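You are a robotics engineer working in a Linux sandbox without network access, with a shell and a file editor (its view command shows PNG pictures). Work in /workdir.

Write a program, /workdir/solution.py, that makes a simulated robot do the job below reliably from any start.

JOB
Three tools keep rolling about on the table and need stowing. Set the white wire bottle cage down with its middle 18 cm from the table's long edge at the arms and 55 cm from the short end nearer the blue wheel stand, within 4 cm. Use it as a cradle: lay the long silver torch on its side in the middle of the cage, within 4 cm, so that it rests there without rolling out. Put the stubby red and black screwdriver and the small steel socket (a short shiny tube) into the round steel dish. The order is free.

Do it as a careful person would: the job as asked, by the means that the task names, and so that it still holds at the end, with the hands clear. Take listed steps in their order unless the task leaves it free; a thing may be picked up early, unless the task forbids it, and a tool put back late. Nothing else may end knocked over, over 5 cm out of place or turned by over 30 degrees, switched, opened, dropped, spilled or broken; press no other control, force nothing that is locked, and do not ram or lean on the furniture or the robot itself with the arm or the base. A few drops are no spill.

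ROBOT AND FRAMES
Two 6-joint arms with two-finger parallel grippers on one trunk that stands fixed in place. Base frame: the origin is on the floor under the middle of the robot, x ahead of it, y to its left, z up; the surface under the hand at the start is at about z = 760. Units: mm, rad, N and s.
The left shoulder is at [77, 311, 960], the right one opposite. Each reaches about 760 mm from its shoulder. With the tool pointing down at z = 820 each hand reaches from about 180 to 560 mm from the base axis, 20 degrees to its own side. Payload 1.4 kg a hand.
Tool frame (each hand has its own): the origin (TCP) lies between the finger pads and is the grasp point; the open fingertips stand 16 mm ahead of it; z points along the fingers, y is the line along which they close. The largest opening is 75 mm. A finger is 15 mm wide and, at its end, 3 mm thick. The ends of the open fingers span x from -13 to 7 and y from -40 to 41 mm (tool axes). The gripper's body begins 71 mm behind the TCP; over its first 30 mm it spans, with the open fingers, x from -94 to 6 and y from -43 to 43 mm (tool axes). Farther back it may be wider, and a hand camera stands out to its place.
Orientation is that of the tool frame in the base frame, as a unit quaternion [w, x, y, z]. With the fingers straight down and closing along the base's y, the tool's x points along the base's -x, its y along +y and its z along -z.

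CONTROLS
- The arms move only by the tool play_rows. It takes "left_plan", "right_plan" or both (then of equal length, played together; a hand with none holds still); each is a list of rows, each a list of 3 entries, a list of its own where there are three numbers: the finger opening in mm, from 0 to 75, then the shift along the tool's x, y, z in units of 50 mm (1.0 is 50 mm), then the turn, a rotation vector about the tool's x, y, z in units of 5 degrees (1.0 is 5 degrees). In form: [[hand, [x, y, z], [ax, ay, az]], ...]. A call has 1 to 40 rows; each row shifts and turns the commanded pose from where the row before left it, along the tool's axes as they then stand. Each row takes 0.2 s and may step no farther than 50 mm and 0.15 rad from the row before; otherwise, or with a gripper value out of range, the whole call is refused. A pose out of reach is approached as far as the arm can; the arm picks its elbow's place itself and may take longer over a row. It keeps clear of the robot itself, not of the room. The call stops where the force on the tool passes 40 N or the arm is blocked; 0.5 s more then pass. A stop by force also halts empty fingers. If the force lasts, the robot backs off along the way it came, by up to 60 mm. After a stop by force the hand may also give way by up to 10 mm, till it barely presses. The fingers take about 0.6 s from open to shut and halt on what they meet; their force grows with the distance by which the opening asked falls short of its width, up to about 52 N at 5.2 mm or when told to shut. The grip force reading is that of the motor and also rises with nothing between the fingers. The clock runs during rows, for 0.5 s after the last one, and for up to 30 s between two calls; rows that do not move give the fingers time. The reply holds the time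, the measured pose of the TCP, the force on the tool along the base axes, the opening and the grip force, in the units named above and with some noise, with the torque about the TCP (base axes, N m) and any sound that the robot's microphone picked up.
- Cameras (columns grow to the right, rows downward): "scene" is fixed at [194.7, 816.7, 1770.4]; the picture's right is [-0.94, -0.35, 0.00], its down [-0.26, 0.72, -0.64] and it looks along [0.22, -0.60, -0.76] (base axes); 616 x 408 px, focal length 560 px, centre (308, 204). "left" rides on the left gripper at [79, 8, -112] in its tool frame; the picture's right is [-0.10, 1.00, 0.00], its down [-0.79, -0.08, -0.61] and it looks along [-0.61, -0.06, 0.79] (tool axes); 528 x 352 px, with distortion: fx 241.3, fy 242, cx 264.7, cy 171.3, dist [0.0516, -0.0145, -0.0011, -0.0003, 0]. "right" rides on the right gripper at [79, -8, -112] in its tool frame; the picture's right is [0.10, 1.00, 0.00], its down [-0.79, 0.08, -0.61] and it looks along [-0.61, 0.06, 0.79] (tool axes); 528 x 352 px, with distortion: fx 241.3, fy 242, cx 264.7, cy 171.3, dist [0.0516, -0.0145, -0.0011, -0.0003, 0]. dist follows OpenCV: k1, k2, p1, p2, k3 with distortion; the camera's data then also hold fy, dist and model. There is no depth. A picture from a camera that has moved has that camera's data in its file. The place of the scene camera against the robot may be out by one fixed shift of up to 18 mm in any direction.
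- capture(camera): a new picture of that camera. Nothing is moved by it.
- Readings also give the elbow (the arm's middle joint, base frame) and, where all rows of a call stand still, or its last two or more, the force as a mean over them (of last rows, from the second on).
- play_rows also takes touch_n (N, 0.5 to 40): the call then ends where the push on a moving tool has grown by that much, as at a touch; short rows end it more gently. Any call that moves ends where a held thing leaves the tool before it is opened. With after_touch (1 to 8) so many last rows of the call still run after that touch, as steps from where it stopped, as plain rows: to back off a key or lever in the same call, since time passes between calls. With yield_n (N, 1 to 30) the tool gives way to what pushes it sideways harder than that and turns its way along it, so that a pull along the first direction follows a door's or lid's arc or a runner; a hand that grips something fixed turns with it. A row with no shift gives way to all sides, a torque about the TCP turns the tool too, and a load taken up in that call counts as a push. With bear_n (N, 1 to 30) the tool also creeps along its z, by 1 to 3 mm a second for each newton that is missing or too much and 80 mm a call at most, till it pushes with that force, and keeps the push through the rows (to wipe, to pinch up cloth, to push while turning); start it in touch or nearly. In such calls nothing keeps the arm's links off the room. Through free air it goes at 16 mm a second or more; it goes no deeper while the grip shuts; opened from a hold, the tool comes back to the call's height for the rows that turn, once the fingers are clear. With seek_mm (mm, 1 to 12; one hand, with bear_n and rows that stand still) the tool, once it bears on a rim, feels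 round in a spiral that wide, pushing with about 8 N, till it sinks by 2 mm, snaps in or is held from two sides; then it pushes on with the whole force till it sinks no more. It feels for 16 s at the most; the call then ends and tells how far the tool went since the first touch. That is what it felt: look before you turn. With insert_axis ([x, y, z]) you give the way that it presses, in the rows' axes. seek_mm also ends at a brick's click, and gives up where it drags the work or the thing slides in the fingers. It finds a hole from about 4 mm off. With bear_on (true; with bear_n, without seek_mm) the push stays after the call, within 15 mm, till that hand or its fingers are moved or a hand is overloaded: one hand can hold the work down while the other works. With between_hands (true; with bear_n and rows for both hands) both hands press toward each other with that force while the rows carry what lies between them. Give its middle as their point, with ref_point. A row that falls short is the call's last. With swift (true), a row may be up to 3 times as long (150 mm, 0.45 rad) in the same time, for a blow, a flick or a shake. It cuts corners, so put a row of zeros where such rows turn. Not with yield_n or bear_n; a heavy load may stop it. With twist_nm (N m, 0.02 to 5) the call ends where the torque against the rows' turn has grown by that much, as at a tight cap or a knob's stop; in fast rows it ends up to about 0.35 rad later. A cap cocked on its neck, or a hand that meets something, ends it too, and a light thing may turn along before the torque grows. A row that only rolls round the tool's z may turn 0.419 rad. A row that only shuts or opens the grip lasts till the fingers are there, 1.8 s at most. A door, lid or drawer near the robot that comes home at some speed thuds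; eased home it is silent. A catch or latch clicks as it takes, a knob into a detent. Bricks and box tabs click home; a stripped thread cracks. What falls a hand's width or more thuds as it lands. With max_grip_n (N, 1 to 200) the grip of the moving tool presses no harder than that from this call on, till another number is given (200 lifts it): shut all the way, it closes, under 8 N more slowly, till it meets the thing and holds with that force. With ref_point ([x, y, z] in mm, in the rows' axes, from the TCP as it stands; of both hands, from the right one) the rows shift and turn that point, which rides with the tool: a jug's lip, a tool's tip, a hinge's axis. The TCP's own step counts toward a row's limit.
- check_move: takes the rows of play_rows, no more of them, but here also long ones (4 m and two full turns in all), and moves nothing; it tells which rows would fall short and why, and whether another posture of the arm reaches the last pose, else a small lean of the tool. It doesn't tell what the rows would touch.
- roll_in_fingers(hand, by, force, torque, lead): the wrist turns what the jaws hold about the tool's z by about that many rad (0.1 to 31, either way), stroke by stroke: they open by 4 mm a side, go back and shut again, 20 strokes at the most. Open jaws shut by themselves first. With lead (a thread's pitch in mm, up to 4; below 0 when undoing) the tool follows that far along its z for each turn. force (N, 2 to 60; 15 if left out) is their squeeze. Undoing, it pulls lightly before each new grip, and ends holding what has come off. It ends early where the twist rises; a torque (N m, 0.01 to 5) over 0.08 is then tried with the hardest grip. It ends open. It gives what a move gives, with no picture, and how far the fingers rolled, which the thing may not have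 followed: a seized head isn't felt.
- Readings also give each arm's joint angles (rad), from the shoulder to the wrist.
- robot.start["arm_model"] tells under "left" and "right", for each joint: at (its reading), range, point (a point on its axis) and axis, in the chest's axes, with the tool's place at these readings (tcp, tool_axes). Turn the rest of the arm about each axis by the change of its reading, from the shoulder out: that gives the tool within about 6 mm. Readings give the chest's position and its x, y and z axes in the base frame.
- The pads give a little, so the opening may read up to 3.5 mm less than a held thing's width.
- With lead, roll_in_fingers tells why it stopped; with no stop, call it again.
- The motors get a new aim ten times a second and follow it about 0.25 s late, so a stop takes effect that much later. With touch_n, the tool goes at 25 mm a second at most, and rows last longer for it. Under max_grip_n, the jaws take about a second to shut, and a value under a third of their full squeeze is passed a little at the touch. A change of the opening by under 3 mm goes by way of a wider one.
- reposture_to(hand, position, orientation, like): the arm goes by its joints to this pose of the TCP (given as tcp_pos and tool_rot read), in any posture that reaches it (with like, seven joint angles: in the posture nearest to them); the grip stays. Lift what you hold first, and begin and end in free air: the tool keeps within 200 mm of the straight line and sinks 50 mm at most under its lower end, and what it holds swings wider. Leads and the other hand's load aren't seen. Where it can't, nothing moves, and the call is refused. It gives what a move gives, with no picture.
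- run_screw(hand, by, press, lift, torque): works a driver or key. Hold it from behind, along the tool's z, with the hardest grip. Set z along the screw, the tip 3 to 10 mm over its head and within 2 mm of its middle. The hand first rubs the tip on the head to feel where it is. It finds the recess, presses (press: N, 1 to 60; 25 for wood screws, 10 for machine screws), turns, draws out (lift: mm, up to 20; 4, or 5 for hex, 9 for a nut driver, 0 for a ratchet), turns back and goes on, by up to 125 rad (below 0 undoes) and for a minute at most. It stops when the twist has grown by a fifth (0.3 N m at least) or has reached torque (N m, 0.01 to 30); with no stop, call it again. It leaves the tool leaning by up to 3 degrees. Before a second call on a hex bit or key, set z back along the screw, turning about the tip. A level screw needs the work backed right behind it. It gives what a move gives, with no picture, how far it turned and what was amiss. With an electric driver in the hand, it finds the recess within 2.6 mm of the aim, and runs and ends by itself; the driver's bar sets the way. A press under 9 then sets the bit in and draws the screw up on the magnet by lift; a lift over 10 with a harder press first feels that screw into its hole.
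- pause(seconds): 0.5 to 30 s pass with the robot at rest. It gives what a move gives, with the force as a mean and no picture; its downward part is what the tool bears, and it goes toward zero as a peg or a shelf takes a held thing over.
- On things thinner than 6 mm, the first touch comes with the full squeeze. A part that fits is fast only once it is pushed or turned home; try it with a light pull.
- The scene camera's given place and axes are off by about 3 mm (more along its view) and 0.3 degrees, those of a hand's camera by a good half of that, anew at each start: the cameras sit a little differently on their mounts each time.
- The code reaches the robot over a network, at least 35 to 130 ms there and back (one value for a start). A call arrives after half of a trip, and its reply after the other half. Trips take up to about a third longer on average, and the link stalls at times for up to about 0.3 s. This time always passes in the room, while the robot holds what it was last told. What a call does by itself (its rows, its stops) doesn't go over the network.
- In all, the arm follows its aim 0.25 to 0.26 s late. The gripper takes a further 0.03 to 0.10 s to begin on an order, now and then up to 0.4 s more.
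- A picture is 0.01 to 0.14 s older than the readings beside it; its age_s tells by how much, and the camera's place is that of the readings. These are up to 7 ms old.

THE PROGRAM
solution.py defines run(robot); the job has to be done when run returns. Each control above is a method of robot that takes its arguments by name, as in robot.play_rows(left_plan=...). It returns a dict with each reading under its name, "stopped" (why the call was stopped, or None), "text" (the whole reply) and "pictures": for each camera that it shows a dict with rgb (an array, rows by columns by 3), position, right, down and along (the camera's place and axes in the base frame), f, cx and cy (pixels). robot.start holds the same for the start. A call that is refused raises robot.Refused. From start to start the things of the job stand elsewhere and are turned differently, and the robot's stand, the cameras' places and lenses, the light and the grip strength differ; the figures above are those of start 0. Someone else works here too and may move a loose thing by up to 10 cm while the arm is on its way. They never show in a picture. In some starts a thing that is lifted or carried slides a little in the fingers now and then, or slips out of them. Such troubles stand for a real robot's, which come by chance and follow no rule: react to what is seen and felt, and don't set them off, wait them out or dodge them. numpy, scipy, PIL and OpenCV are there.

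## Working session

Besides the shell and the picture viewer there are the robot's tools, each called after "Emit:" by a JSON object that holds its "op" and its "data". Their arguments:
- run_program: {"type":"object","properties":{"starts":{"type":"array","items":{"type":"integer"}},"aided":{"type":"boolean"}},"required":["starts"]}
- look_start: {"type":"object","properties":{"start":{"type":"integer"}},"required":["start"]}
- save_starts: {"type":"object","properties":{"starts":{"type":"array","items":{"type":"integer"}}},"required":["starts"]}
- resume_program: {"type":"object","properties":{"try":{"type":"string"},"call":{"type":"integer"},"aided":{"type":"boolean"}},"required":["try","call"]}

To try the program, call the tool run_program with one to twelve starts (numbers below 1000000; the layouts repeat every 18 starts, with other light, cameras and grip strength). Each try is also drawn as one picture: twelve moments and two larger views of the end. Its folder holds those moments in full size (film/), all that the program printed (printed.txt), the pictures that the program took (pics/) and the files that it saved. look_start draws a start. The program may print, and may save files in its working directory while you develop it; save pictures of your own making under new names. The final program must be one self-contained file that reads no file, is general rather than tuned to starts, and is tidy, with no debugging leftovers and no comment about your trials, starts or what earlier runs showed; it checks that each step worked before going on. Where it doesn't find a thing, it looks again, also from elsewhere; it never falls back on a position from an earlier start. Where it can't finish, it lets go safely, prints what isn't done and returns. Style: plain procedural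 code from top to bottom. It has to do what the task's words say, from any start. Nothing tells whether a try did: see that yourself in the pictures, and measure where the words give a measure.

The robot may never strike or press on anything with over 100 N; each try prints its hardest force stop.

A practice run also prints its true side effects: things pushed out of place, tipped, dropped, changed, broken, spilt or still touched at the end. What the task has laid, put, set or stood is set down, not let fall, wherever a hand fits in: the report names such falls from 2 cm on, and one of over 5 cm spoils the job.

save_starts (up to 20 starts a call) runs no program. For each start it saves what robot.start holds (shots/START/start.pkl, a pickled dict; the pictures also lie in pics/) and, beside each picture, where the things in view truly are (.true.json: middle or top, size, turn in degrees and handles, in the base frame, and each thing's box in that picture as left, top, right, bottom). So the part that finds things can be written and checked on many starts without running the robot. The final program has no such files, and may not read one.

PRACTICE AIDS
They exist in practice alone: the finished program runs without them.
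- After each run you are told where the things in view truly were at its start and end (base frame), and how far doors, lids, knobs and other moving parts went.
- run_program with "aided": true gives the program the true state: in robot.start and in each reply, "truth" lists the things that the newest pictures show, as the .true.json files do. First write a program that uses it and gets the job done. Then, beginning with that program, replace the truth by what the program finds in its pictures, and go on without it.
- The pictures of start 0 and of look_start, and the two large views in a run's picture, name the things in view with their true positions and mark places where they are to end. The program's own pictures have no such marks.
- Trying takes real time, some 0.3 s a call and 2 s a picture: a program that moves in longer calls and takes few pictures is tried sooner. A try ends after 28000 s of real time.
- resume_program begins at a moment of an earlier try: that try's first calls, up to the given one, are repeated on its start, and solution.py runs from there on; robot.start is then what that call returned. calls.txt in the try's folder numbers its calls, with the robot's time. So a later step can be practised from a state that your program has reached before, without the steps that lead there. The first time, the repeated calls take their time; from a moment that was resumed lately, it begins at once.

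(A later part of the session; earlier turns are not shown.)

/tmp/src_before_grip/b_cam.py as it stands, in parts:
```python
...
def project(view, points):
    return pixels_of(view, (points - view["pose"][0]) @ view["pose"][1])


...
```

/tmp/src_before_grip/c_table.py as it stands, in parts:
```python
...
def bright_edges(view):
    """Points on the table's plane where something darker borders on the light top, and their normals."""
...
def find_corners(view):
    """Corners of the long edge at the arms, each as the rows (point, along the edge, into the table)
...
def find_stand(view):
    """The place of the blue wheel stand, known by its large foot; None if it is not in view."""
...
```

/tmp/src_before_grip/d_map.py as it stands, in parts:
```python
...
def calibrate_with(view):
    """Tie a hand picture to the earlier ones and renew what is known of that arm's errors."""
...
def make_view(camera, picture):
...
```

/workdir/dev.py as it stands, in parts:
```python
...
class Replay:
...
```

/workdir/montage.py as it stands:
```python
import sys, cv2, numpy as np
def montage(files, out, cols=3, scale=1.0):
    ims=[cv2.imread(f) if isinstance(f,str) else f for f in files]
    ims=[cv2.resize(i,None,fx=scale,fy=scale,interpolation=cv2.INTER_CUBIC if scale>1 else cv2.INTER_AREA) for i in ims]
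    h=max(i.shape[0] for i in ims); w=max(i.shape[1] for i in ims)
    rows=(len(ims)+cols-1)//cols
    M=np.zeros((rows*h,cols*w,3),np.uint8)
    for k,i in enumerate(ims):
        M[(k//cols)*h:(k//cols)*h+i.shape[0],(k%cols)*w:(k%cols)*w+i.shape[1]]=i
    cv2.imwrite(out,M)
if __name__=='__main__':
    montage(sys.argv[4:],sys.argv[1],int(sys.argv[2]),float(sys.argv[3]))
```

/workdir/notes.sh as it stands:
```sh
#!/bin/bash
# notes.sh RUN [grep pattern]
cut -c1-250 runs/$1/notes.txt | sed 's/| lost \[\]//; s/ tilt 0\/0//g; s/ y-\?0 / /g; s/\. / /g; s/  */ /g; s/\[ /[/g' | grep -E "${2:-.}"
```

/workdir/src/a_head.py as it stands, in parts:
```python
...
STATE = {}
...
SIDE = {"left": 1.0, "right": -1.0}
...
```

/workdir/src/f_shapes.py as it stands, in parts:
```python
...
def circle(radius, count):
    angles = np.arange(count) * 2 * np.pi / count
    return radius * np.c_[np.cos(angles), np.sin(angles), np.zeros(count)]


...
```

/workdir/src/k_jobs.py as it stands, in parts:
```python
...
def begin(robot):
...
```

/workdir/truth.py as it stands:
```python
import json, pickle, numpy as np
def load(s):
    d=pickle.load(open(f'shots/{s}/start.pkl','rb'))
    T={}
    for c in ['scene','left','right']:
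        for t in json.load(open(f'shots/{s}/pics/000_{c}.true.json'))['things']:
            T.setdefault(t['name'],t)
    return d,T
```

```bash
cd /workdir; for r in runs/026_*; do grep -c . $r/notes.txt; ./notes.sh ${r#runs/} 'MISHAP|MOVED' | cut -c1-170; done; cat src/d_map.py src/e_body.py; sed -n '184,230p' src/i_see.py
```

```text
63
41 t=108 see right 1s | scre 0.75 MOVED 59 [279 -130 774.] | sock 0.54 
56
60
79 t=143 see right 3s | dish 0.64 | scre 0.76 | sock 0.55 MOVED 69 [426 -323 774.] 
56
10 t=31 see left 7s | cage 0.37 MOVED 17 [608 207 760.] | lost ['socket']
13 t=40 see left 9s | dish 0.69 MOVED 32 [406 -125 760.] | torc 0.56 MOVED 31 [424 70 780.] | cage 0.38 | sock 0.54 
17 t=57 see right 9s | dish 0.73 | scre 0.79 MOVED 36 [262 -67 774.] | torc 0.53 | sock 0.53 
57
60
33 t=92 see right 1s | dish 0.68 | scre 0.68 MOVED 49 [377 -49 774.] 

# ---------------------------------------------------------------- self-calibration on the wood grain
#
# The joints read some degrees off and the scene camera stands off its given place. Matching the
# grain of the table top between pictures tells where each picture was truly taken from.

GRAIN_CORNER, GRAIN_SIZE, GRAIN_STEP = np.array([40.0, -680.0]), (540, 850), 2.0
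PATCH = 12
SCENE_DOUBT = np.array([12.0, 12.0, 12.0, 0.006, 0.006, 0.006])
JOINT_PLAY = np.radians([0.15, 0.2, 0.2, 0.25, 0.25, 0.25])
# An arm's errors: its six joints, the shift of its camera, and the shift and the tilt of its root.
ARM_DOUBT = np.r_[np.radians([0.4, 0.5, 0.4, 3.0, 3.0, 3.0]), 1.8, 1.8, 1.0, 20.0, 20.0, 20.0, 0.005, 0.005]
ARM_USUAL = np.r_[np.zeros(13), -0.015]
TRIMMED_AT, TRIM_DOUBT = np.array([0.0, 0.0, 2.0, 1.14, np.pi / 2, 0.0]), 2.5


def sag(q):
    upper, fore = np.sin(q[1]), np.sin(q[1] + q[2] - FOREARM_BEND)
    return np.array([0, 0.009 * upper + 0.005 * fore, 0.007 * fore, 0, 0, 0])


def root_pose(hand, errors):
    return READ_ROOT[hand][0] + errors[9:12], turn([errors[12], errors[13], 0], 1.0)


def camera_pose(view, errors):
    """Pose of a camera, given the errors of its arm or of its own place and turn."""
    hand = view["camera"]
    if hand == "scene":
        return view["given"][0] + errors[:3], turn(errors[3:6], 1.0) @ view["given"][1]
    tool = forward(hand, view["joints"] + errors[:6], root_pose(hand, errors))
    return compose(tool, shifted(STATE["mount"][hand], errors[6:9]))


def trim_miss(hand, errors):
    """How far the TCP lies from its reading in the middle of the arm's range, where it is trimmed to be right."""
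    true = forward(hand, TRIMMED_AT + sag(TRIMMED_AT) + errors[:6], root_pose(hand, errors))
    return true[0] - forward(hand, TRIMMED_AT, READ_ROOT[hand])[0]


def wood_grain(view):
    """Top view of the grain at even contrast, and the mask of the bare wood."""
    grid = level_grid(GRAIN_CORNER, GRAIN_SIZE, GRAIN_STEP)
    pixels = project(view, grid)
    light = np.log(view["grey"] + 10)
    light = sample(blur(light, 0.9) if view["pose"][0][2] < TABLE_Z + 300 else light, pixels)
    wood = (sample(view["free"], pixels) > 0.99) & is_steep(view, grid) & (inside_table(grid) > -10)
    if wood.sum() < 2000:
        return None, None
    wood &= light > np.percentile(light[wood], 70) - 0.6
    wood = cv2.erode(wood.astype(np.float32), disc(3))

    def mean(image, sigma):
        return blur(image * wood, sigma) / (blur(wood, sigma) + 1e-3)

    grain = (mean(light, 0.8) - mean(light, 4.0)) * wood
    return grain / np.sqrt(mean(grain ** 2, 6.0) + 0.004 ** 2), wood > 0


def match_grain(view, other, reach):
    """Rays to the same spots of the table in two views, or None."""
    share = cv2.blur((view["wood"] & other["wood"]).astype(np.float32), (2 * PATCH + 1,) * 2)
    spots = np.argwhere(share[PATCH:-PATCH:9, PATCH:-PATCH:9] > 0.65) * 9 + PATCH
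    padded = np.pad(other["grain"], reach)
    pairs = []
    for y, x in spots[::len(spots) // 250 + 1]:
        patch = view["grain"][y - PATCH:y + PATCH + 1, x - PATCH:x + PATCH + 1]
        area = padded[y - PATCH:y + PATCH + 2 * reach + 1, x - PATCH:x + PATCH + 2 * reach + 1]
        fit = cv2.matchTemplate(area, patch, cv2.TM_CCORR) / ((patch ** 2).sum() + 100)
        _, peak, _, (i, j) = cv2.minMaxLoc(fit)
        if peak > 0.33 and 0 < i < 2 * reach and 0 < j < 2 * reach:
            di = (fit[j, i + 1] - fit[j, i - 1]) / (4 * peak - 2 * fit[j, i + 1] - 2 * fit[j, i - 1] + 1e-6)
            dj = (fit[j + 1, i] - fit[j - 1, i]) / (4 * peak - 2 * fit[j + 1, i] - 2 * fit[j - 1, i] + 1e-6)
            pairs.append((x, y, x + i + di - reach, y + j + dj - reach))
    if len(pairs) < 15:
        return None
    pairs = np.array(pairs)
    agree = cv2.findHomography(pairs[:, :2], pairs[:, 2:], cv2.RANSAC, 0.9)[1].ravel() > 0
    if agree.sum() < max(15, 0.3 * len(pairs)):
        return None
    pairs = pairs[agree][::agree.sum() // 70 + 1]
    found = []
    for v, cells in ((view, pairs[:, :2]), (other, pairs[:, 2:])):
        points = np.c_[GRAIN_CORNER + GRAIN_STEP * cells, np.full(len(cells), TABLE_Z)]
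        found.append(carry(inverse(v["grain pose"]), points))
    return found


def link_view(index, reach):
    """Match a view with the scene picture and with the hand pictures that overlap it most."""
    views = STATE["views"]
    view = views[index]
    STATE["links"] = [link for link in STATE["links"] if link[0] != index]
    shared = [(view["wood"] & other["wood"]).sum() for other in views[1:index]]
    for k in [0] + list(np.argsort(shared)[::-1][:3] + 1):
        found = match_grain(view, views[k], reach)
        if found:
            STATE["links"].append((index, k, *found))


def adjust(rounds=2):
    """Least squares for the errors of both arms and of each view."""
    views, size = STATE["views"], len(ARM_DOUBT)
    x = np.concatenate([STATE["errors"][hand] for hand in SIDE] + [view["error"] for view in views])
    arms = {hand: np.arange(size) + k * size for k, hand in enumerate(SIDE)}
    doubt = np.r_[ARM_DOUBT, ARM_DOUBT, SCENE_DOUBT, np.tile(JOINT_PLAY, len(views) - 1)]
    usual = np.concatenate([ARM_USUAL, ARM_USUAL, np.zeros(6)] + [sag(view["joints"]) for view in views[1:]])
    prior, columns = np.eye(len(x)), [2 * size + np.arange(6)]
    for k, view in enumerate(views[1:], 1):
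        prior[columns[0] + 6 * k, arms[view["camera"]][:6]] = -1
        columns.append(np.r_[columns[0] + 6 * k, arms[view["camera"]][6:]])
    prior, usual = prior / doubt[:, None], usual / doubt

    def nudged(c):
        return x[c] + np.vstack([np.zeros(len(c)), 1e-5 * np.eye(len(c))])

    def add(both, values, weight):
        change = (values[1:] - values[0]) / 1e-5
        np.add.at(normal, np.ix_(both, both), (change * weight) @ change.T)
        np.add.at(slope, both, (change * weight) @ values[0])

    for _ in range(rounds):
        normal, slope = prior.T @ prior, prior.T @ (prior @ x - usual)
        for hand, c in arms.items():
            add(c, np.array([trim_miss(hand, errors) for errors in nudged(c)]), 1 / TRIM_DOUBT ** 2)
        poses = [[camera_pose(view, errors) for errors in nudged(c)] for view, c in zip(views, columns)]
        for a, b, rays_a, rays_b in STATE["links"]:
            hits_a = np.array([on_table(pose, rays_a).ravel() for pose in poses[a]])
            hits_b = np.array([on_table(pose, rays_b).ravel() for pose in poses[b]])
            misses = np.vstack([hits_a - hits_b[0], hits_a[0] - hits_b[1:]])
            blurring = 2.0 if b == 0 else np.repeat(np.hypot(rays_a[:, 2], rays_b[:, 2]), 2) / 350
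            add(np.r_[columns[a], columns[b]], misses, 1 / (blurring ** 2 + misses[0] ** 2 / (1 + np.median(misses[0] ** 2))))
        x = x - np.linalg.solve(normal, slope)
    for hand, c in arms.items():
        STATE["errors"][hand], TRUE_ROOT[hand] = x[c], root_pose(hand, x[c])
    for view, c in zip(views, columns):
        view["error"], view["pose"] = x[c][:6], camera_pose(view, x[c])


def lay_grain(view):
    view["grain"], view["wood"] = wood_grain(view)
    view["grain pose"] = view["pose"]
    return view["grain"] is not None


def calibrate_with(view):
    """Tie a hand picture to the earlier ones and renew what is known of that arm's errors."""
    if lay_grain(view):
        STATE["views"].append(view)
        for reach in (32, 10):
            link_view(len(STATE["views"]) - 1, reach)
            adjust()
            drift = np.linalg.norm(rotvec(view["pose"][1] @ view["grain pose"][1].T))
            if drift < 0.015 or not lay_grain(view):
                break
        if view["grain"] is None:
            STATE["views"].pop()
            STATE["links"] = [link for link in STATE["links"] if link[0] < len(STATE["views"])]
    STATE["offset"][view["camera"]] = view["error"] - sag(view["joints"])


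def make_view(camera, picture):
    axes = np.array([picture["right"], picture["down"], picture["along"]], float).T
    view = {"camera": camera, "rgb": np.asarray(picture["rgb"])}
    view["given"] = np.array(picture["position"], float), Rotation.from_matrix(axes).as_matrix()
    view.update(STATE["lens"].setdefault(camera, lens(picture)))
    view["grey"] = view["rgb"].astype(np.float32).mean(2)
    if camera == "scene":
        view["error"] = STATE["views"][0]["error"] if STATE["views"] else np.zeros(6)
        view["pose"] = camera_pose(view, view["error"])
    else:
        STATE["mount"].setdefault(camera, compose(inverse(read_pose(camera)), view["given"]))
        view["joints"] = solve_joints(camera, compose(view["given"], inverse(STATE["mount"][camera])), READ_ROOT[camera])
        if view["joints"] is None:
            view["joints"] = read_joints(camera)
        view["error"] = STATE["errors"][camera][:6] + sag(view["joints"])
        view["pose"] = camera_pose(view, np.r_[view["error"], STATE["errors"][camera][6:]])
    view["clear"] = unhidden(view)
    view["free"] = view["clear"] * masked(view, load_solids())
    return view


def masked(view, solids):
    """Mask of what some convex solids leave in view."""
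    free = np.ones(view["shape"], np.float32)
    for solid in solids:
        ahead = solid[carry(inverse(view["pose"]), solid)[:, 2] > 20]
        if len(ahead) > len(solid) / 2:
            cv2.fillConvexPoly(free, cv2.convexHull(project(view, ahead).astype(np.int32)), 0)
    return cv2.erode(free, disc(4), borderValue=0)


def own_solids(opening):
    """What a hand's camera sees of that hand."""
    return hand_solids(opening)[:3]


def slices(name, pose, swell=1.0):
    """A solid thing as convex parts."""
    points = carry(pose, SKIN[name] * [swell ** 0.3, swell, swell])
    return [points] if name == "dish" else [points[k:k + 24] for k in range(0, len(points) - 12, 12)]


def load_solids(tool=None):
    """Slices of the solid thing that a hand holds, at this tool pose or else where it is."""
    load = STATE["load"]
    if not load or load["name"] not in PROFILE:
        return []
    return slices(load["name"], compose(tool or tool_pose(load["hand"]), load["grip"]), 1.15)


def unhidden(view):
    """Mask of what the robot's own hands and arms leave in view."""
    solids = [box_corners(BEAM * [1, 0.1, 1]) + y * Y for y in np.arange(-387, 388, 86)]
    for hand in SIDE:
        if hand == view["camera"]:
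            tool = forward(hand, view["joints"] + view["error"])
            solids += [carry(tool, part) for part in own_solids(finger_gap(hand))]
        else:
            solids += [carry(tool_pose(hand), part) for part in hand_solids(finger_gap(hand))]
            solids += arm_solids(hand, true_joints(hand))
    return masked(view, solids)


def look(camera):
    view = make_view(camera, STATE["robot"].capture(camera=camera)["pictures"][camera])
    if camera in SIDE:
        calibrate_with(view)
    return dict(view)


# ---------------------------------------------------------------- the robot's body

FINGER_Z = np.array([-71.0, -53.0, -45.0, -36.0, -25.0, -12.0, 0.0, 16.0])
FINGER_BACK = np.array([-94.0, -94.0, -94.0, -64.0, -46.0, -32.0, -20.0, -7.0])
FINGER_THICK = np.array([25.0, 23.5, 20.0, 16.5, 12.0, 6.8, 4.8, 3.0])
FINGER_FRONT = 7.0
PALM = np.array([[-94.0, -46.0, -101.0], [7.0, 46.0, -58.0]])
MOTOR = np.array([[-78.0, -34.0, -215.0], [-10.0, 34.0, -101.0]])
CAMERA_ARM = np.array([[-10.0, -24.0, -146.0], [106.0, 24.0, -104.0]])
BEAM = np.array([[-82.0, -434.0, 792.0], [165.0, 434.0, 858.0]])
MAST = np.array([[-95.0, -45.0, 0.0], [0.0, 45.0, 2000.0]])
ARM_FEET = [np.array([[15.0, y - 45, 858.0], [105.0, y + 45, 1000.0]]) for y in (300, -300)]


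def read_pose(hand):
    reading = STATE["reading"]
    return (np.array(reading[hand + "_tcp_pos"], float),
            Rotation.from_quat(np.roll(reading[hand + "_tool_rot"], -1)).as_matrix())


def read_joints(hand):
    return np.delete(STATE["reading"][hand + "_joint angles"], 2)


def true_joints(hand):
    return read_joints(hand) + STATE["offset"][hand] + sag(read_joints(hand))


def as_read(hand, q):
    return q - STATE["offset"][hand] - sag(q)


def tool_pose(hand):
    return forward(hand, true_joints(hand))


def finger_gap(hand):
    return STATE["reading"][hand + "_finger_gap"]


def box_corners(box):
    return np.array([[x, y, z] for x in box[:, 0] for y in box[:, 1] for z in box[:, 2]])


def box_distance(points, box):
    beyond = np.maximum(box[0] - points, points - box[1])
    return np.linalg.norm(np.maximum(beyond, 0), axis=-1) + np.minimum(beyond.max(-1), 0)


def behind_beam(hand, tool, points):
    """Which points the beam that carries the arms hides from a hand's camera."""
    eye = carry(tool, STATE["mount"][hand][0])
    return box_distance(np.linspace(eye, points, 40), BEAM).min(0) < 8


def hand_solids(opening):
    """Corner points of the two fingers, the palm, the motor and the camera, in tool axes."""
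    front, inner = np.full(len(FINGER_Z), FINGER_FRONT), np.full(len(FINGER_Z), opening / 2)
    finger = np.vstack([np.c_[x, y, FINGER_Z] for x in (front, FINGER_BACK) for y in (inner, inner + FINGER_THICK)])
    return [finger, finger * [1, -1, 1], box_corners(PALM), box_corners(MOTOR), box_corners(CAMERA_ARM)]


def arm_solids(hand, q):
    joints, cube = arm_points(hand, q), box_corners(np.array([[-42.0] * 3, [42.0] * 3]))
    return [np.vstack([a + cube, b + cube]) for a, b in zip(joints, joints[1:])]


def arm_balls(hand, q):
    """The arm's links as rows of (x, y, z, radius)."""
    joints = arm_points(hand, q)
    points = np.vstack([np.linspace(a, b, 5) for a, b in zip(joints, joints[1:])])
    return np.c_[points, np.full(len(points), 52.0)]


def hand_distance(points, opening):
    """Distance of points, in tool axes, from the hand."""
    x, y, z = points[:, 0], np.abs(points[:, 1]) - opening / 2, points[:, 2]
    beyond = np.c_[np.maximum(x - FINGER_FRONT, 0.7 * (np.interp(z, FINGER_Z, FINGER_BACK) - x)),
                   np.maximum(-y, 0.93 * (y - np.interp(z, FINGER_Z, FINGER_THICK))),
                   np.maximum(z - FINGER_Z[-1], FINGER_Z[0] - z)]
    finger = np.linalg.norm(np.maximum(beyond, 0), axis=1) + np.minimum(beyond.max(1), 0)
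    return np.min([finger] + [box_distance(points, box) for box in (PALM, MOTOR, CAMERA_ARM)], axis=0)

def fit_at(view, name, pose):
    return np.ravel(fit(view, LOOKS[kind_of(name, pose)], pose[0][None], pose[1][None]))


def refine(view, name, pose, step, stiffness=0.0):
    """Slide a resting thing to where it fits best nearby; gives (fit, share in view, pose)."""
    look = LOOKS[kind_of(name, pose)]
    freedom = np.diag([step, step, 0, 0, 0, step / 50])[[0, 1] if is_round(name, pose) else [0, 1, 5]]

    def rate(tried):
        return fit(view, look, *moved(pose, tried @ freedom, pose[0]))[0] - stiffness * (tried ** 2).sum(1)

    (place,), (rot,) = moved(pose, climb(rate, np.zeros(len(freedom)))[0][None] @ freedom, pose[0])
    return *fit_at(view, name, (place, rot)), (place, rot)


def softened(view, sigma):
    return {**view, **{key: blur(view[key], sigma / 2 if view["camera"] == "scene" else sigma) for key in ("edge", "paint")}}


def is_round(name, pose):
    return name == "dish" or name == "socket" and stands_upright(pose)


def search(view, name, spots, rest):
    """The best few fits of a thing at rest near any of these spots, as from refine."""
    rough, home = softened(view, 2.3), resting(name, 0, 0, 0, rest)
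    places = np.c_[spots, home[0][2] + floor_at(name, spots)]
    if len(places):
        sight = view["pose"][0] - places
        places = places[(sample(cv2.dilate(view["free"], disc(10)), project(view, places)[None])[0] > 0.5)
                        & (sight[:, 2] > 0.4 * np.linalg.norm(sight, axis=1))]
    if len(places) == 0:
        return []
    look = LOOKS[kind_of(name, home)]
    look = look[::len(look) // 90 * 2 + 1]
    turns = [turn(Z, yaw) @ home[1] for yaw in np.radians([0] if is_round(name, home) else np.arange(0, 360, 12))]
    batches = np.array_split(places, len(places) // 1000 + 1)
    fits = np.array([np.concatenate([fit(rough, look, batch, np.broadcast_to(rot, (len(batch), 3, 3)))[0]
                                     for batch in batches]) for rot in turns])
    found = []
    for _ in range(3 if rest else 5):
        k, at = np.unravel_index(fits.argmax(), fits.shape)
        found.append(refine(view, name, (places[at], turns[k]), 3.0))
        alike = np.array([pose_gap((0, rot), (0, turns[k]))[1] < 0.5 for rot in turns])
        fits[np.ix_(alike, np.linalg.norm(places - places[at], axis=1) < 14)] = -1
    return found
```

Emit:
{"op": "run_program", "data": {"starts": [212,213,214,215,216,217]}}

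```text
start 212: the program ran to its end; ended at 306 s after 169 calls; force stops 0; side effects: none; picture: runs/027_start212/film.png
truly, at the start (base frame, mm): bottle cage middle [643.0, 223.0, 794.0], turned -166.0 degrees; table front strip top [534.0, 18.0, 760.0], turned -135.0 degrees; torch middle [460.0, 35.0, 782.0], turned -135.0 degrees; stubby screwdriver middle [261.0, -176.0, 776.0], turned 42.0 degrees; parts dish top [442.0, -159.0, 774.0], turned -135.0 degrees; 13 mm socket middle [243.0, -328.0, 774.0], turned 107.0 degrees; steel parts dish middle [442.0, -159.0, 781.0], turned -135.0 degrees; worn brake pad middle [448.0, -367.0, 765.0], turned -145.0 degrees; left pedal middle [537.0, -283.0, 772.0], turned -123.0 degrees; left pedal spindle middle [507.0, -330.0, 772.0], turned to -0.0 degrees (shut 0.0, open 360.0)
truly, at the end (base frame, mm): bottle cage middle [584.0, -18.0, 794.0], turned 166.0 degrees; table front strip top [534.0, 18.0, 760.0], turned -135.0 degrees; torch middle [561.0, -13.0, 786.0], turned 166.0 degrees; stubby screwdriver middle [438.0, -145.0, 790.0], turned 40.0 degrees; parts dish top [442.0, -159.0, 774.0], turned -135.0 degrees; 13 mm socket middle [462.0, -175.0, 788.0], turned 167.0 degrees; 16-tooth sprocket middle [368.0, -453.0, 761.0], turned -135.0 degrees; jockey wheel middle [176.0, -566.0, 767.0], turned -115.0 degrees; jockey wheel middle [221.0, -620.0, 767.0], turned -135.0 degrees; 18-tooth sprocket middle [442.0, -513.0, 761.0], turned -115.0 degrees; worn brake pad middle [448.0, -367.0, 765.0], turned -145.0 degrees; derailleur clamp band middle [132.0, -626.0, 790.0], turned to 0.0 degrees (shut 0.0, open 100.0); gear tray middle [142.0, -623.0, 777.0], turned 125.0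 degrees; new brake pad middle [488.0, -410.0, 765.0], turned -136.0 degrees; front derailleur middle [113.0, -645.0, 782.0], turned -135.0 degrees; derailleur cage middle [79.0, -659.0, 806.0], slid to -0.0 (shut 0.0, open 12.0)
truly, parts that move: left pedal spindle turns from 0 (shut) to 360 (open) degrees: -0 at the start, -0 to -0 on the way, -0 at the end; bell lever turns from 0 (shut) to 20 (open) degrees: -0 at the start, -0 to -0 on the way, -0 at the end; right pedal spindle turns from 0 (shut) to 360 (open) degrees: -0 at the start, -0 to -0 on the way, -0 at the end; derailleur clamp band turns from 0 (shut) to 100 (open) degrees: 0 at the start, 0 to 0 on the way, 0 at the end; derailleur cage slides from 0 (shut) to 12 (open) mm: -0 at the start, -0 to -0 on the way, -0 at the end

start 213: the program ran to its end; ended at 346 s after 169 calls; force stops 0; side effects: none; picture: runs/027_start213/film.png
truly, at the start (base frame, mm): bottle cage middle [440.0, 480.0, 794.0], turned 121.0 degrees; table front strip top [365.0, 340.0, 760.0], turned -90.0 degrees; torch middle [283.0, 306.0, 782.0], turned -85.0 degrees; stubby screwdriver middle [287.0, 74.0, 776.0], turned 100.0 degrees; parts dish top [411.0, 118.0, 774.0], turned 1.0 degrees; 13 mm socket middle [442.0, 11.0, 774.0], turned 149.0 degrees; jockey wheel middle [524.0, -326.0, 767.0], turned -70.0 degrees; gear tray middle [541.0, -390.0, 777.0], turned 170.0 degrees; derailleur cage middle [522.0, -460.0, 806.0], slid to -0.0 (shut 0.0, open 12.0); front derailleur middle [536.0, -426.0, 782.0], turned -90.0 degrees; jockey wheel middle [594.0, -332.0, 767.0], turned -90.0 degrees; 16-tooth sprocket middle [580.0, -110.0, 761.0], turned -90.0 degrees; bell lever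 middle [576.0, 468.0, 777.0], turned to -0.0 degrees (shut 0.0, open 20.0); saddle middle [529.0, -620.0, 793.0], turned -167.0 degrees; steel parts dish middle [411.0, 118.0, 781.0], turned 1.0 degrees; 18-tooth sprocket middle [675.0, -100.0, 761.0], turned -70.0 degrees
truly, at the end (base frame, mm): bottle cage middle [424.0, 344.0, 794.0], turned 121.0 degrees; table front strip top [365.0, 340.0, 760.0], turned -90.0 degrees; torch middle [412.0, 364.0, 786.0], turned 120.0 degrees; stubby screwdriver middle [397.0, 123.0, 790.0], turned 101.0 degrees; parts dish top [411.0, 118.0, 774.0], turned 1.0 degrees; 13 mm socket middle [434.0, 135.0, 788.0], turned -122.0 degrees; derailleur cage middle [522.0, -460.0, 806.0], slid to -0.0 (shut 0.0, open 12.0); derailleur clamp band middle [536.0, -399.0, 790.0], turned to 0.0 degrees (shut 0.0, open 100.0); front derailleur middle [536.0, -426.0, 782.0], turned -90.0 degrees; saddle middle [529.0, -620.0, 793.0], turned -167.0 degrees; gear tray middle [541.0, -390.0, 777.0], turned 170.0 degrees; bell lever middle [576.0, 468.0, 777.0], turned to -0.0 degrees (shut 0.0, open 20.0); jockey wheel middle [524.0, -326.0, 767.0], turned -70.0 degrees; bicycle bell middle [624.0, 485.0, 782.0], turned -70.0 degrees; tyre lever middle [610.0, 385.0, 764.0], turned 8.0 degrees; tyre lever middle [604.0, 349.0, 764.0], turned 1.0 degrees
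truly, parts that move: derailleur cage slides from 0 (shut) to 12 (open) mm: -0 at the start, -0 to -0 on the way, -0 at the end; bell lever turns from 0 (shut) to 20 (open) degrees: -0 at the start, -0 to -0 on the way, -0 at the end; lamp key slides from 0 (shut) to 2 (open) mm: -0 at the start, -0 to -0 on the way, -0 at the end; left pedal spindle turns from 0 (shut) to 360 (open) degrees: -0 at the start, -0 to -0 on the way, -0 at the end; right pedal spindle turns from 0 (shut) to 360 (open) degrees: -0 at the start, -0 to -0 on the way, -0 at the end; derailleur clamp band turns from 0 (shut) to 100 (open) degrees: 0 at the start, 0 to 0 on the way, 0 at the end

start 214: the program ran to its end; ended at 324 s after 163 calls; force stops 0; side effects: none; picture: runs/027_start214/film.png
truly, at the start (base frame, mm): bottle cage middle [755.0, 110.0, 794.0], turned -44.0 degrees; table front strip top [534.0, 18.0, 760.0], turned -135.0 degrees; torch middle [483.0, 110.0, 782.0], turned -140.0 degrees; stubby screwdriver middle [292.0, -98.0, 776.0], turned -41.0 degrees; parts dish top [426.0, -163.0, 774.0], turned -48.0 degrees; 13 mm socket middle [337.0, -282.0, 774.0], turned -91.0 degrees; steel parts dish middle [426.0, -163.0, 781.0], turned -48.0 degrees; worn brake pad middle [448.0, -367.0, 765.0], turned -145.0 degrees; left pedal spindle middle [507.0, -330.0, 772.0], turned to -0.0 degrees (shut 0.0, open 360.0); left pedal middle [537.0, -283.0, 772.0], turned -123.0 degrees; new brake pad middle [488.0, -410.0, 765.0], turned -136.0 degrees; 16-tooth sprocket middle [368.0, -453.0, 761.0], turned -135.0 degrees; right pedal spindle middle [578.0, -387.0, 772.0], turned to -0.0 degrees (shut 0.0, open 360.0); worn brake pad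 middle [533.0, -457.0, 765.0], turned -127.0 degrees; right pedal middle [622.0, -354.0, 772.0], turned -143.0 degrees; 18-tooth sprocket middle [442.0, -513.0, 761.0], turned -115.0 degrees
truly, at the end (base frame, mm): bottle cage middle [580.0, -15.0, 794.0], turned -110.0 degrees; table front strip top [534.0, 18.0, 760.0], turned -135.0 degrees; torch middle [571.0, -35.0, 788.0], turned -108.0 degrees; stubby screwdriver middle [436.0, -156.0, 790.0], turned -40.0 degrees; parts dish top [426.0, -163.0, 774.0], turned -48.0 degrees; 13 mm socket middle [414.0, -193.0, 788.0], turned -92.0 degrees; 16-tooth sprocket middle [368.0, -453.0, 761.0], turned -135.0 degrees; jockey wheel middle [176.0, -566.0, 767.0], turned -115.0 degrees; 18-tooth sprocket middle [442.0, -513.0, 761.0], turned -115.0 degrees; jockey wheel middle [221.0, -620.0, 767.0], turned -135.0 degrees; worn brake pad middle [448.0, -367.0, 765.0], turned -145.0 degrees; new brake pad middle [488.0, -410.0, 765.0], turned -136.0 degrees; derailleur clamp band middle [132.0, -626.0, 790.0], turned to 0.0 degrees (shut 0.0, open 100.0); gear tray middle [142.0, -623.0, 777.0], turned 125.0 degrees; worn brake pad middle [533.0, -457.0, 765.0], turned -127.0 degrees; left pedal spindle middle [507.0, -330.0, 772.0], turned to -0.0 degrees (shut 0.0, open 360.0)
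truly, parts that move: left pedal spindle turns from 0 (shut) to 360 (open) degrees: -0 at the start, -0 to -0 on the way, -0 at the end; right pedal spindle turns from 0 (shut) to 360 (open) degrees: -0 at the start, -0 to -0 on the way, -0 at the end; derailleur clamp band turns from 0 (shut) to 100 (open) degrees: 0 at the start, 0 to 0 on the way, 0 at the end; bell lever turns from 0 (shut) to 20 (open) degrees: -0 at the start, -0 to -0 on the way, -0 at the end; lamp key slides from 0 (shut) to 2 (open) mm: -0 at the start, -0 to -0 on the way, -0 at the end

start 215: the program ran to its end; ended at 310 s after 172 calls; force stops 0; side effects: none; picture: runs/027_start215/film.png
truly, at the start (base frame, mm): bottle cage middle [252.0, 577.0, 794.0], turned -41.0 degrees; table front strip top [315.0, 390.0, 760.0], turned -90.0 degrees; torch middle [250.0, 350.0, 782.0], turned -90.0 degrees; stubby screwdriver middle [248.0, 35.0, 776.0], turned -121.0 degrees; parts dish top [363.0, 176.0, 774.0], turned 92.0 degrees; 13 mm socket middle [324.0, -34.0, 774.0], turned 22.0 degrees; derailleur clamp band middle [486.0, -349.0, 790.0], turned to 0.0 degrees (shut 0.0, open 100.0); jockey wheel middle [474.0, -276.0, 767.0], turned -70.0 degrees; derailleur cage middle [472.0, -410.0, 806.0], slid to -0.0 (shut 0.0, open 12.0); gear tray middle [491.0, -340.0, 777.0], turned 170.0 degrees; front derailleur middle [486.0, -376.0, 782.0], turned -90.0 degrees; jockey wheel middle [544.0, -282.0, 767.0], turned -90.0 degrees; saddle middle [479.0, -570.0, 793.0], turned -167.0 degrees; 16-tooth sprocket middle [530.0, -60.0, 761.0], turned -90.0 degrees; 18-tooth sprocket middle [625.0, -50.0, 761.0], turned -70.0 degrees; worn brake pad middle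 [526.0, 57.0, 765.0], turned -100.0 degrees
truly, at the end (base frame, mm): bottle cage middle [368.0, 401.0, 794.0], turned -60.0 degrees; table front strip top [315.0, 390.0, 760.0], turned -90.0 degrees; torch middle [381.0, 381.0, 786.0], turned -61.0 degrees; stubby screwdriver middle [347.0, 176.0, 790.0], turned -118.0 degrees; parts dish top [363.0, 176.0, 774.0], turned 92.0 degrees; 13 mm socket middle [388.0, 157.0, 788.0], turned 23.0 degrees; derailleur cage middle [472.0, -410.0, 806.0], slid to -0.0 (shut 0.0, open 12.0); saddle middle [479.0, -570.0, 793.0], turned -167.0 degrees; derailleur clamp band middle [486.0, -349.0, 790.0], turned to 0.0 degrees (shut 0.0, open 100.0); front derailleur middle [486.0, -376.0, 782.0], turned -90.0 degrees; gear tray middle [491.0, -340.0, 777.0], turned 170.0 degrees; jockey wheel middle [474.0, -276.0, 767.0], turned -70.0 degrees; bell lever middle [526.0, 518.0, 777.0], turned to -0.0 degrees (shut 0.0, open 20.0); steel parts dish middle [363.0, 176.0, 781.0], turned 92.0 degrees; tyre lever middle [554.0, 399.0, 764.0], turned 1.0 degrees; bicycle bell middle [574.0, 535.0, 782.0], turned -70.0 degrees
truly, parts that move: derailleur clamp band turns from 0 (shut) to 100 (open) degrees: 0 at the start, 0 to 0 on the way, 0 at the end; derailleur cage slides from 0 (shut) to 12 (open) mm: -0 at the start, -0 to -0 on the way, -0 at the end; bell lever turns from 0 (shut) to 20 (open) degrees: -0 at the start, -0 to -0 on the way, -0 at the end; left pedal spindle turns from 0 (shut) to 360 (open) degrees: -0 at the start, -0 to -0 on the way, -0 at the end; right pedal spindle turns from 0 (shut) to 360 (open) degrees: -0 at the start, -0 to -0 on the way, -0 at the end; lamp key slides from 0 (shut) to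 2 (open) mm: -0 at the start, -0 to -0 on the way, -0 at the end

start 216: the program ran to its end; ended at 347 s after 184 calls; force stops 0; side effects: none; picture: runs/027_start216/film.png
truly, at the start (base frame, mm): bottle cage middle [722.0, 216.0, 794.0], turned 102.0 degrees; table front strip top [534.0, 18.0, 760.0], turned -135.0 degrees; torch middle [400.0, 18.0, 782.0], turned -145.0 degrees; stubby screwdriver middle [278.0, -117.0, 776.0], turned -70.0 degrees; parts dish top [472.0, -152.0, 774.0], turned -45.0 degrees; 13 mm socket middle [354.0, -214.0, 774.0], turned 31.0 degrees; steel parts dish middle [472.0, -152.0, 781.0], turned -45.0 degrees; worn brake pad middle [448.0, -367.0, 765.0], turned -145.0 degrees; left pedal middle [537.0, -283.0, 772.0], turned -123.0 degrees; left pedal spindle middle [507.0, -330.0, 772.0], turned to -0.0 degrees (shut 0.0, open 360.0); 16-tooth sprocket middle [368.0, -453.0, 761.0], turned -135.0 degrees; new brake pad middle [488.0, -410.0, 765.0], turned -136.0 degrees
truly, at the end (base frame, mm): bottle cage middle [579.0, -18.0, 794.0], turned 85.0 degrees; table front strip top [534.0, 18.0, 760.0], turned -135.0 degrees; torch middle [581.0, 12.0, 784.0], turned 83.0 degrees; stubby screwdriver middle [483.0, -154.0, 790.0], turned -79.0 degrees; parts dish top [472.0, -152.0, 774.0], turned -45.0 degrees; 13 mm socket middle [444.0, -168.0, 788.0], turned 60.0 degrees; 16-tooth sprocket middle [368.0, -453.0, 761.0], turned -135.0 degrees; jockey wheel middle [176.0, -566.0, 767.0], turned -115.0 degrees; 18-tooth sprocket middle [442.0, -513.0, 761.0], turned -115.0 degrees; jockey wheel middle [221.0, -620.0, 767.0], turned -135.0 degrees; worn brake pad middle [448.0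, -367.0, 765.0], turned -145.0 degrees; new brake pad middle [488.0, -410.0, 765.0], turned -136.0 degrees; derailleur clamp band middle [132.0, -626.0, 790.0], turned to 0.0 degrees (shut 0.0, open 100.0); gear tray middle [142.0, -623.0, 777.0], turned 125.0 degrees; worn brake pad middle [533.0, -457.0, 765.0], turned -127.0 degrees; left pedal spindle middle [507.0, -330.0, 772.0], turned to -0.0 degrees (shut 0.0, open 360.0)
truly, parts that move: left pedal spindle turns from 0 (shut) to 360 (open) degrees: -0 at the start, -0 to -0 on the way, -0 at the end; right pedal spindle turns from 0 (shut) to 360 (open) degrees: -0 at the start, -0 to -0 on the way, -0 at the end; bell lever turns from 0 (shut) to 20 (open) degrees: -0 at the start, -0 to -0 on the way, -0 at the end; derailleur clamp band turns from 0 (shut) to 100 (open) degrees: 0 at the start, 0 to 0 on the way, 0 at the end; derailleur cage slides from 0 (shut) to 12 (open) mm: -0 at the start, -0 to -0 on the way, -0 at the end; derailleur cable arm turns from 0 (shut) to 25 (open) degrees: -0 at the start, -0 to -0 on the way, -0 at the end; lamp key slides from 0 (shut) to 2 (open) mm: -0 at the start, -0 to -0 on the way, -0 at the end

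start 217: the program ran to its end; ended at 4284 s after 885 calls; force stops 0; side effects: none; picture: runs/027_start217/film.png
truly, at the start (base frame, mm): bottle cage middle [761.0, 208.0, 794.0], turned -124.0 degrees; table front strip top [569.0, 53.0, 760.0], turned -135.0 degrees; torch middle [495.0, 71.0, 782.0], turned -135.0 degrees; stubby screwdriver middle [344.0, -52.0, 776.0], turned 17.0 degrees; parts dish top [480.0, -134.0, 774.0], turned -143.0 degrees; 13 mm socket middle [267.0, -128.0, 774.0], turned -23.0 degrees; steel parts dish middle [480.0, -134.0, 781.0], turned -143.0 degrees; worn brake pad middle [483.0, -331.0, 765.0], turned -145.0 degrees; left pedal spindle middle [542.0, -294.0, 772.0], turned to -0.0 degrees (shut 0.0, open 360.0); left pedal middle [573.0, -247.0, 772.0], turned -123.0 degrees; 16-tooth sprocket middle [403.0, -417.0, 761.0], turned -135.0 degrees; new brake pad middle [524.0, -374.0, 765.0], turned -136.0 degrees; right pedal spindle middle [613.0, -352.0, 772.0], turned to -0.0 degrees (shut 0.0, open 360.0); worn brake pad middle [569.0, -421.0, 765.0], turned -127.0 degrees; 18-tooth sprocket middle [477.0, -477.0, 761.0], turned -115.0 degrees
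truly, at the end (base frame, mm): bottle cage middle [761.0, 208.0, 794.0], turned -124.0 degrees; torch middle [495.0, 71.0, 782.0], turned -135.0 degrees; stubby screwdriver middle [344.0, -52.0, 776.0], turned 17.0 degrees; 13 mm socket middle [267.0, -128.0, 774.0], turned -23.0 degrees; jockey wheel middle [211.0, -530.0, 767.0], turned -115.0 degrees; jockey wheel middle [256.0, -584.0, 767.0], turned -135.0 degrees; 16-tooth sprocket middle [403.0, -417.0, 761.0], turned -135.0 degrees; derailleur clamp band middle [168.0, -591.0, 790.0], turned to 0.0 degrees (shut 0.0, open 100.0); gear tray middle [178.0, -587.0, 777.0], turned 125.0 degrees; derailleur cage middle [114.0, -624.0, 806.0], slid to -0.0 (shut 0.0, open 12.0); front derailleur middle [149.0, -610.0, 782.0], turned -135.0 degrees; 18-tooth sprocket middle [477.0, -477.0, 761.0], turned -115.0 degrees; derailleur cable arm middle [184.0, -690.0, 802.0], turned to -0.0 degrees (shut 0.0, open 25.0); worn brake pad middle [483.0, -331.0, 765.0], turned -145.0 degrees; new brake pad middle [524.0, -374.0, 765.0], turned -136.0 degrees; worn brake pad middle [569.0, -421.0, 765.0], turned -127.0 degrees
truly, parts that move: left pedal spindle turns from 0 (shut) to 360 (open) degrees: -0 at the start, -0 to -0 on the way, -0 at the end; right pedal spindle turns from 0 (shut) to 360 (open) degrees: -0 at the start, -0 to -0 on the way, -0 at the end; minus key slides from 0 (shut) to 2 (open) mm: -0 at the start, -0 to -0 on the way, -0 at the end; start key slides from 0 (shut) to 2 (open) mm: -0 at the start, -0 to -0 on the way, -0 at the end; plus key slides from 0 (shut) to 2 (open) mm: -0 at the start, -0 to -0 on the way, -0 at the end; kickstand leg turns from 0 (shut) to 85 (open) degrees: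 0 at the start, 0 to 0 on the way, 0 at the end; kickstand lock collar turns from 0 (shut) to 180 (open) degrees: -0 at the start, -0 to -0 on the way, -0 at the end; bell lever turns from 0 (shut) to 20 (open) degrees: -0 at the start, -0 to -0 on the way, -0 at the end
Trouble: no place to look from.
Trouble: the dish is nowhere to be seen.
Trouble: the screwdriver is nowhere to be seen.
Trouble: the cage is nowhere to be seen.
Trouble: the socket is nowhere to be seen.
Trouble: the dish is nowhere to be seen.
Trouble: the dish is nowhere to be seen.
Trouble: the cage is nowhere to be seen.
Trouble: the dish is nowhere to be seen.
Trouble: the dish is nowhere to be seen.
Trouble: the cage is nowhere to be seen.
Trouble: the dish is nowhere to be seen.
Trouble: the dish is nowhere to be seen.
Trouble: the cage is nowhere to be seen.
Trouble: the dish is nowhere to be seen.
Trouble: the dish is nowhere to be seen.
Trouble: the cage is nowhere to be seen.
Trouble: the screwdriver is nowhere to be seen.
Trouble: the socket is nowhere to be seen.
Trouble: the cage is nowhere to be seen.
Trouble: the screwdriver is nowhere to be seen.
Trouble: the socket is nowhere to be seen.
Trouble: the cage is nowhere to be seen.
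Trouble: the screwdriver is nowhere to be seen.
Trouble: the socket is nowhere to be seen.
Trouble: the cage is nowhere to be seen.
Trouble: no place to look from.
Trouble: no place to look from.
Trouble: no place to look from.
Trouble: the screwdriver is nowhere to be seen.
Trouble: the cage is nowhere to be seen.
Trouble: the socket is nowhere to be seen.
Not done: the screwdriver is not seen in its place.
Not done: the socket is not seen in its place.
Not done: the cage is not seen in its place.
Not done: the torch is not seen in its place.
```

```bash
cd /workdir; ./notes.sh 027_start217 | head -24 | cut -c1-200; ls -la runs/027_start217/log.pkl; cat pics.py
```

```text
7 t=13 see scene 8s | torc 0.48 | lost ['dish', 'screwdriver', 'cage', 'socket']
8 t=13 MISHAP no place to look from
11 t=26 see right 3s | lost ['dish', 'screwdriver', 'cage', 'socket']
14 t=31 see right 7s | torc 0.45 | lost ['dish', 'screwdriver', 'cage', 'socket']
17 t=39 see right 8s | torc 0.40 | lost ['dish', 'screwdriver', 'cage', 'socket']
21 t=49 see right 6s | lost ['dish', 'screwdriver', 'cage', 'socket']
23 t=49 see scene 5s | lost ['dish', 'screwdriver', 'cage', 'socket']
26 t=66 see right 4s | lost ['dish', 'screwdriver', 'cage', 'socket']
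28 t=66 see scene 6s | lost ['dish', 'screwdriver', 'cage', 'socket']
31 t=80 see right 4s | lost ['dish', 'screwdriver', 'cage', 'socket']
33 t=80 see scene 6s | torc 0.44 | lost ['dish', 'screwdriver', 'cage', 'socket']
36 t=94 see right 5s | lost ['dish', 'screwdriver', 'cage', 'socket']
38 t=94 see scene 8s | torc 0.46 | lost ['dish', 'screwdriver', 'cage', 'socket']
41 t=110 see right 2s | lost ['dish', 'screwdriver', 'cage', 'socket']
43 t=110 see scene 6s | lost ['dish', 'screwdriver', 'cage', 'socket']
46 t=121 see right 4s | lost ['dish', 'screwdriver', 'cage', 'socket']
48 t=121 see scene 5s | torc 0.42 | lost ['dish', 'screwdriver', 'cage', 'socket']
51 t=134 see right 4s | lost ['dish', 'screwdriver', 'cage', 'socket']
53 t=134 see scene 7s | torc 0.45 | lost ['dish', 'screwdriver', 'cage', 'socket']
56 t=149 see right 5s | lost ['dish', 'screwdriver', 'cage', 'socket']
58 t=149 see scene 5s | lost ['dish', 'screwdriver', 'cage', 'socket']
61 t=162 see right 2s | lost ['dish', 'screwdriver', 'cage', 'socket']
63 t=162 see scene 7s | torc 0.46 | lost ['dish', 'screwdriver', 'cage', 'socket']
66 t=175 see right 2s | torc 0.45 | lost ['dish', 'screwdriver', 'cage', 'socket']
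-rw-r--r-- 1 agent agent 388966448 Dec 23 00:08 runs/027_start217/log.pkl
"""pics.py RUN i j k...: logged captures with the beliefs after them drawn in"""
from t_det import *
def states(run):
    L=pickle.load(open(f'runs/{run}/log.pkl','rb')); return L
if __name__=='__main__':
    L=states(sys.argv[1]); want=[int(a) for a in sys.argv[2:]]; begin(Replay(L[0][1])); ims=[]
    caps=[i for i,e in enumerate(L) if e[0]=='capture']
    want=[max(c for c in caps if c<=w) for w in want]
    for n,i in enumerate(caps):
        if i>max(want): break
        e=L[i]; STATE['reading']=e[3]; STATE['load']=e[4]; v=make_view(e[1],e[2]['pictures'][e[1]])
        if e[1] in SIDE: calibrate_with(v)
        if i in want:
            im=np.ascontiguousarray(v['rgb'][:,:,::-1]); nxt=L[caps[min(n+1,len(caps)-1)]]
            for k,p in nxt[5].items(): draw(v,k,p,im,(255,0,255))
            ld=nxt[4] or e[4]
            if e[4]: draw(v,ld['name'],compose(tool_pose(ld['hand']),ld['grip']),im,(0,200,0))
            im=cv2.resize(im,(528,352)); cv2.putText(im,str(i),(5,20),0,0.7,(0,0,255),2); ims.append(im)
    montage(ims,'v/a.png',3 if len(ims)>4 else 2,1.0)
```

View /workdir/runs/027_start217/film.png

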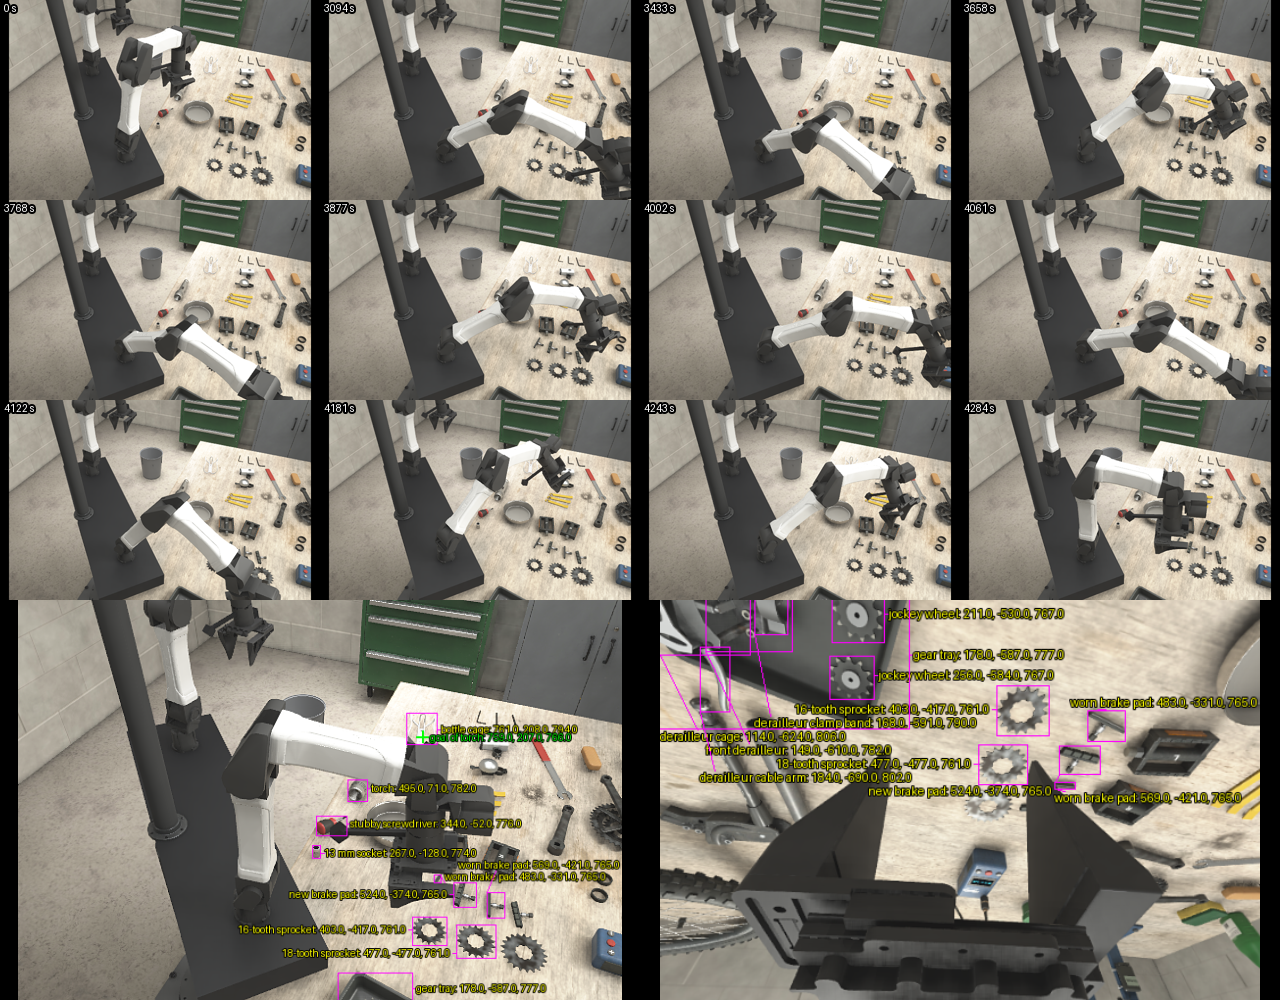

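```bash
cd /workdir && export OMP_NUM_THREADS=1 && python - <<'E'
import pickle
L=pickle.load(open('runs/027_start217/log.pkl','rb')); pickle.dump(L[:30],open('runs/027_start217/log.pkl','wb'))
E
rm -rf runs/027_start217/pics; cat > t_corner.py <<'E'
from dev import *
L=pickle.load(open(f'runs/{sys.argv[1]}/log.pkl','rb')); begin(Replay(L[0][1])); ims=[]
def show(v,tag):
    cs=find_corners(v); print(tag,[(c.round(2).tolist(),round(l)) for c,l in cs],'stand',find_stand(v) if v['camera']!='scene' else '')
    im=np.ascontiguousarray(v['rgb'][:,:,::-1]); P,N=bright_edges(v)
    for p in project(v,np.c_[P,np.full(len(P),760.)]).astype(int): cv2.circle(im,tuple(map(int,p)),0,(255,0,0),-1)
    for c,l in cs:
        q=project(v,np.c_[[c[0]+300*c[1],c[0],c[0]+300*c[2]],[760.]*3]).astype(np.int32); cv2.polylines(im,[q],False,(0,0,255),1)
    ims.append(cv2.resize(im,(616,408)))
show(STATE['views'][0],'start')
for i,e in enumerate(L[:7]):
    if e[0]!='capture': continue
    STATE['reading']=e[3]; v=make_view(e[1],e[2]['pictures'][e[1]])
    if e[1] in SIDE: calibrate_with(v)
    show(v,f'{i} {e[1]}')
montage(ims,'v/a.png',2,1.0)
E
python t_corner.py 027_start217
```

```text
start [([[1307.49, 117.7], [-0.81, -0.59], [0.59, -0.81]], 939)] stand 
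3 left [] stand [1317.66 -506.56]
4 scene [] stand 
6 scene [] stand 
```

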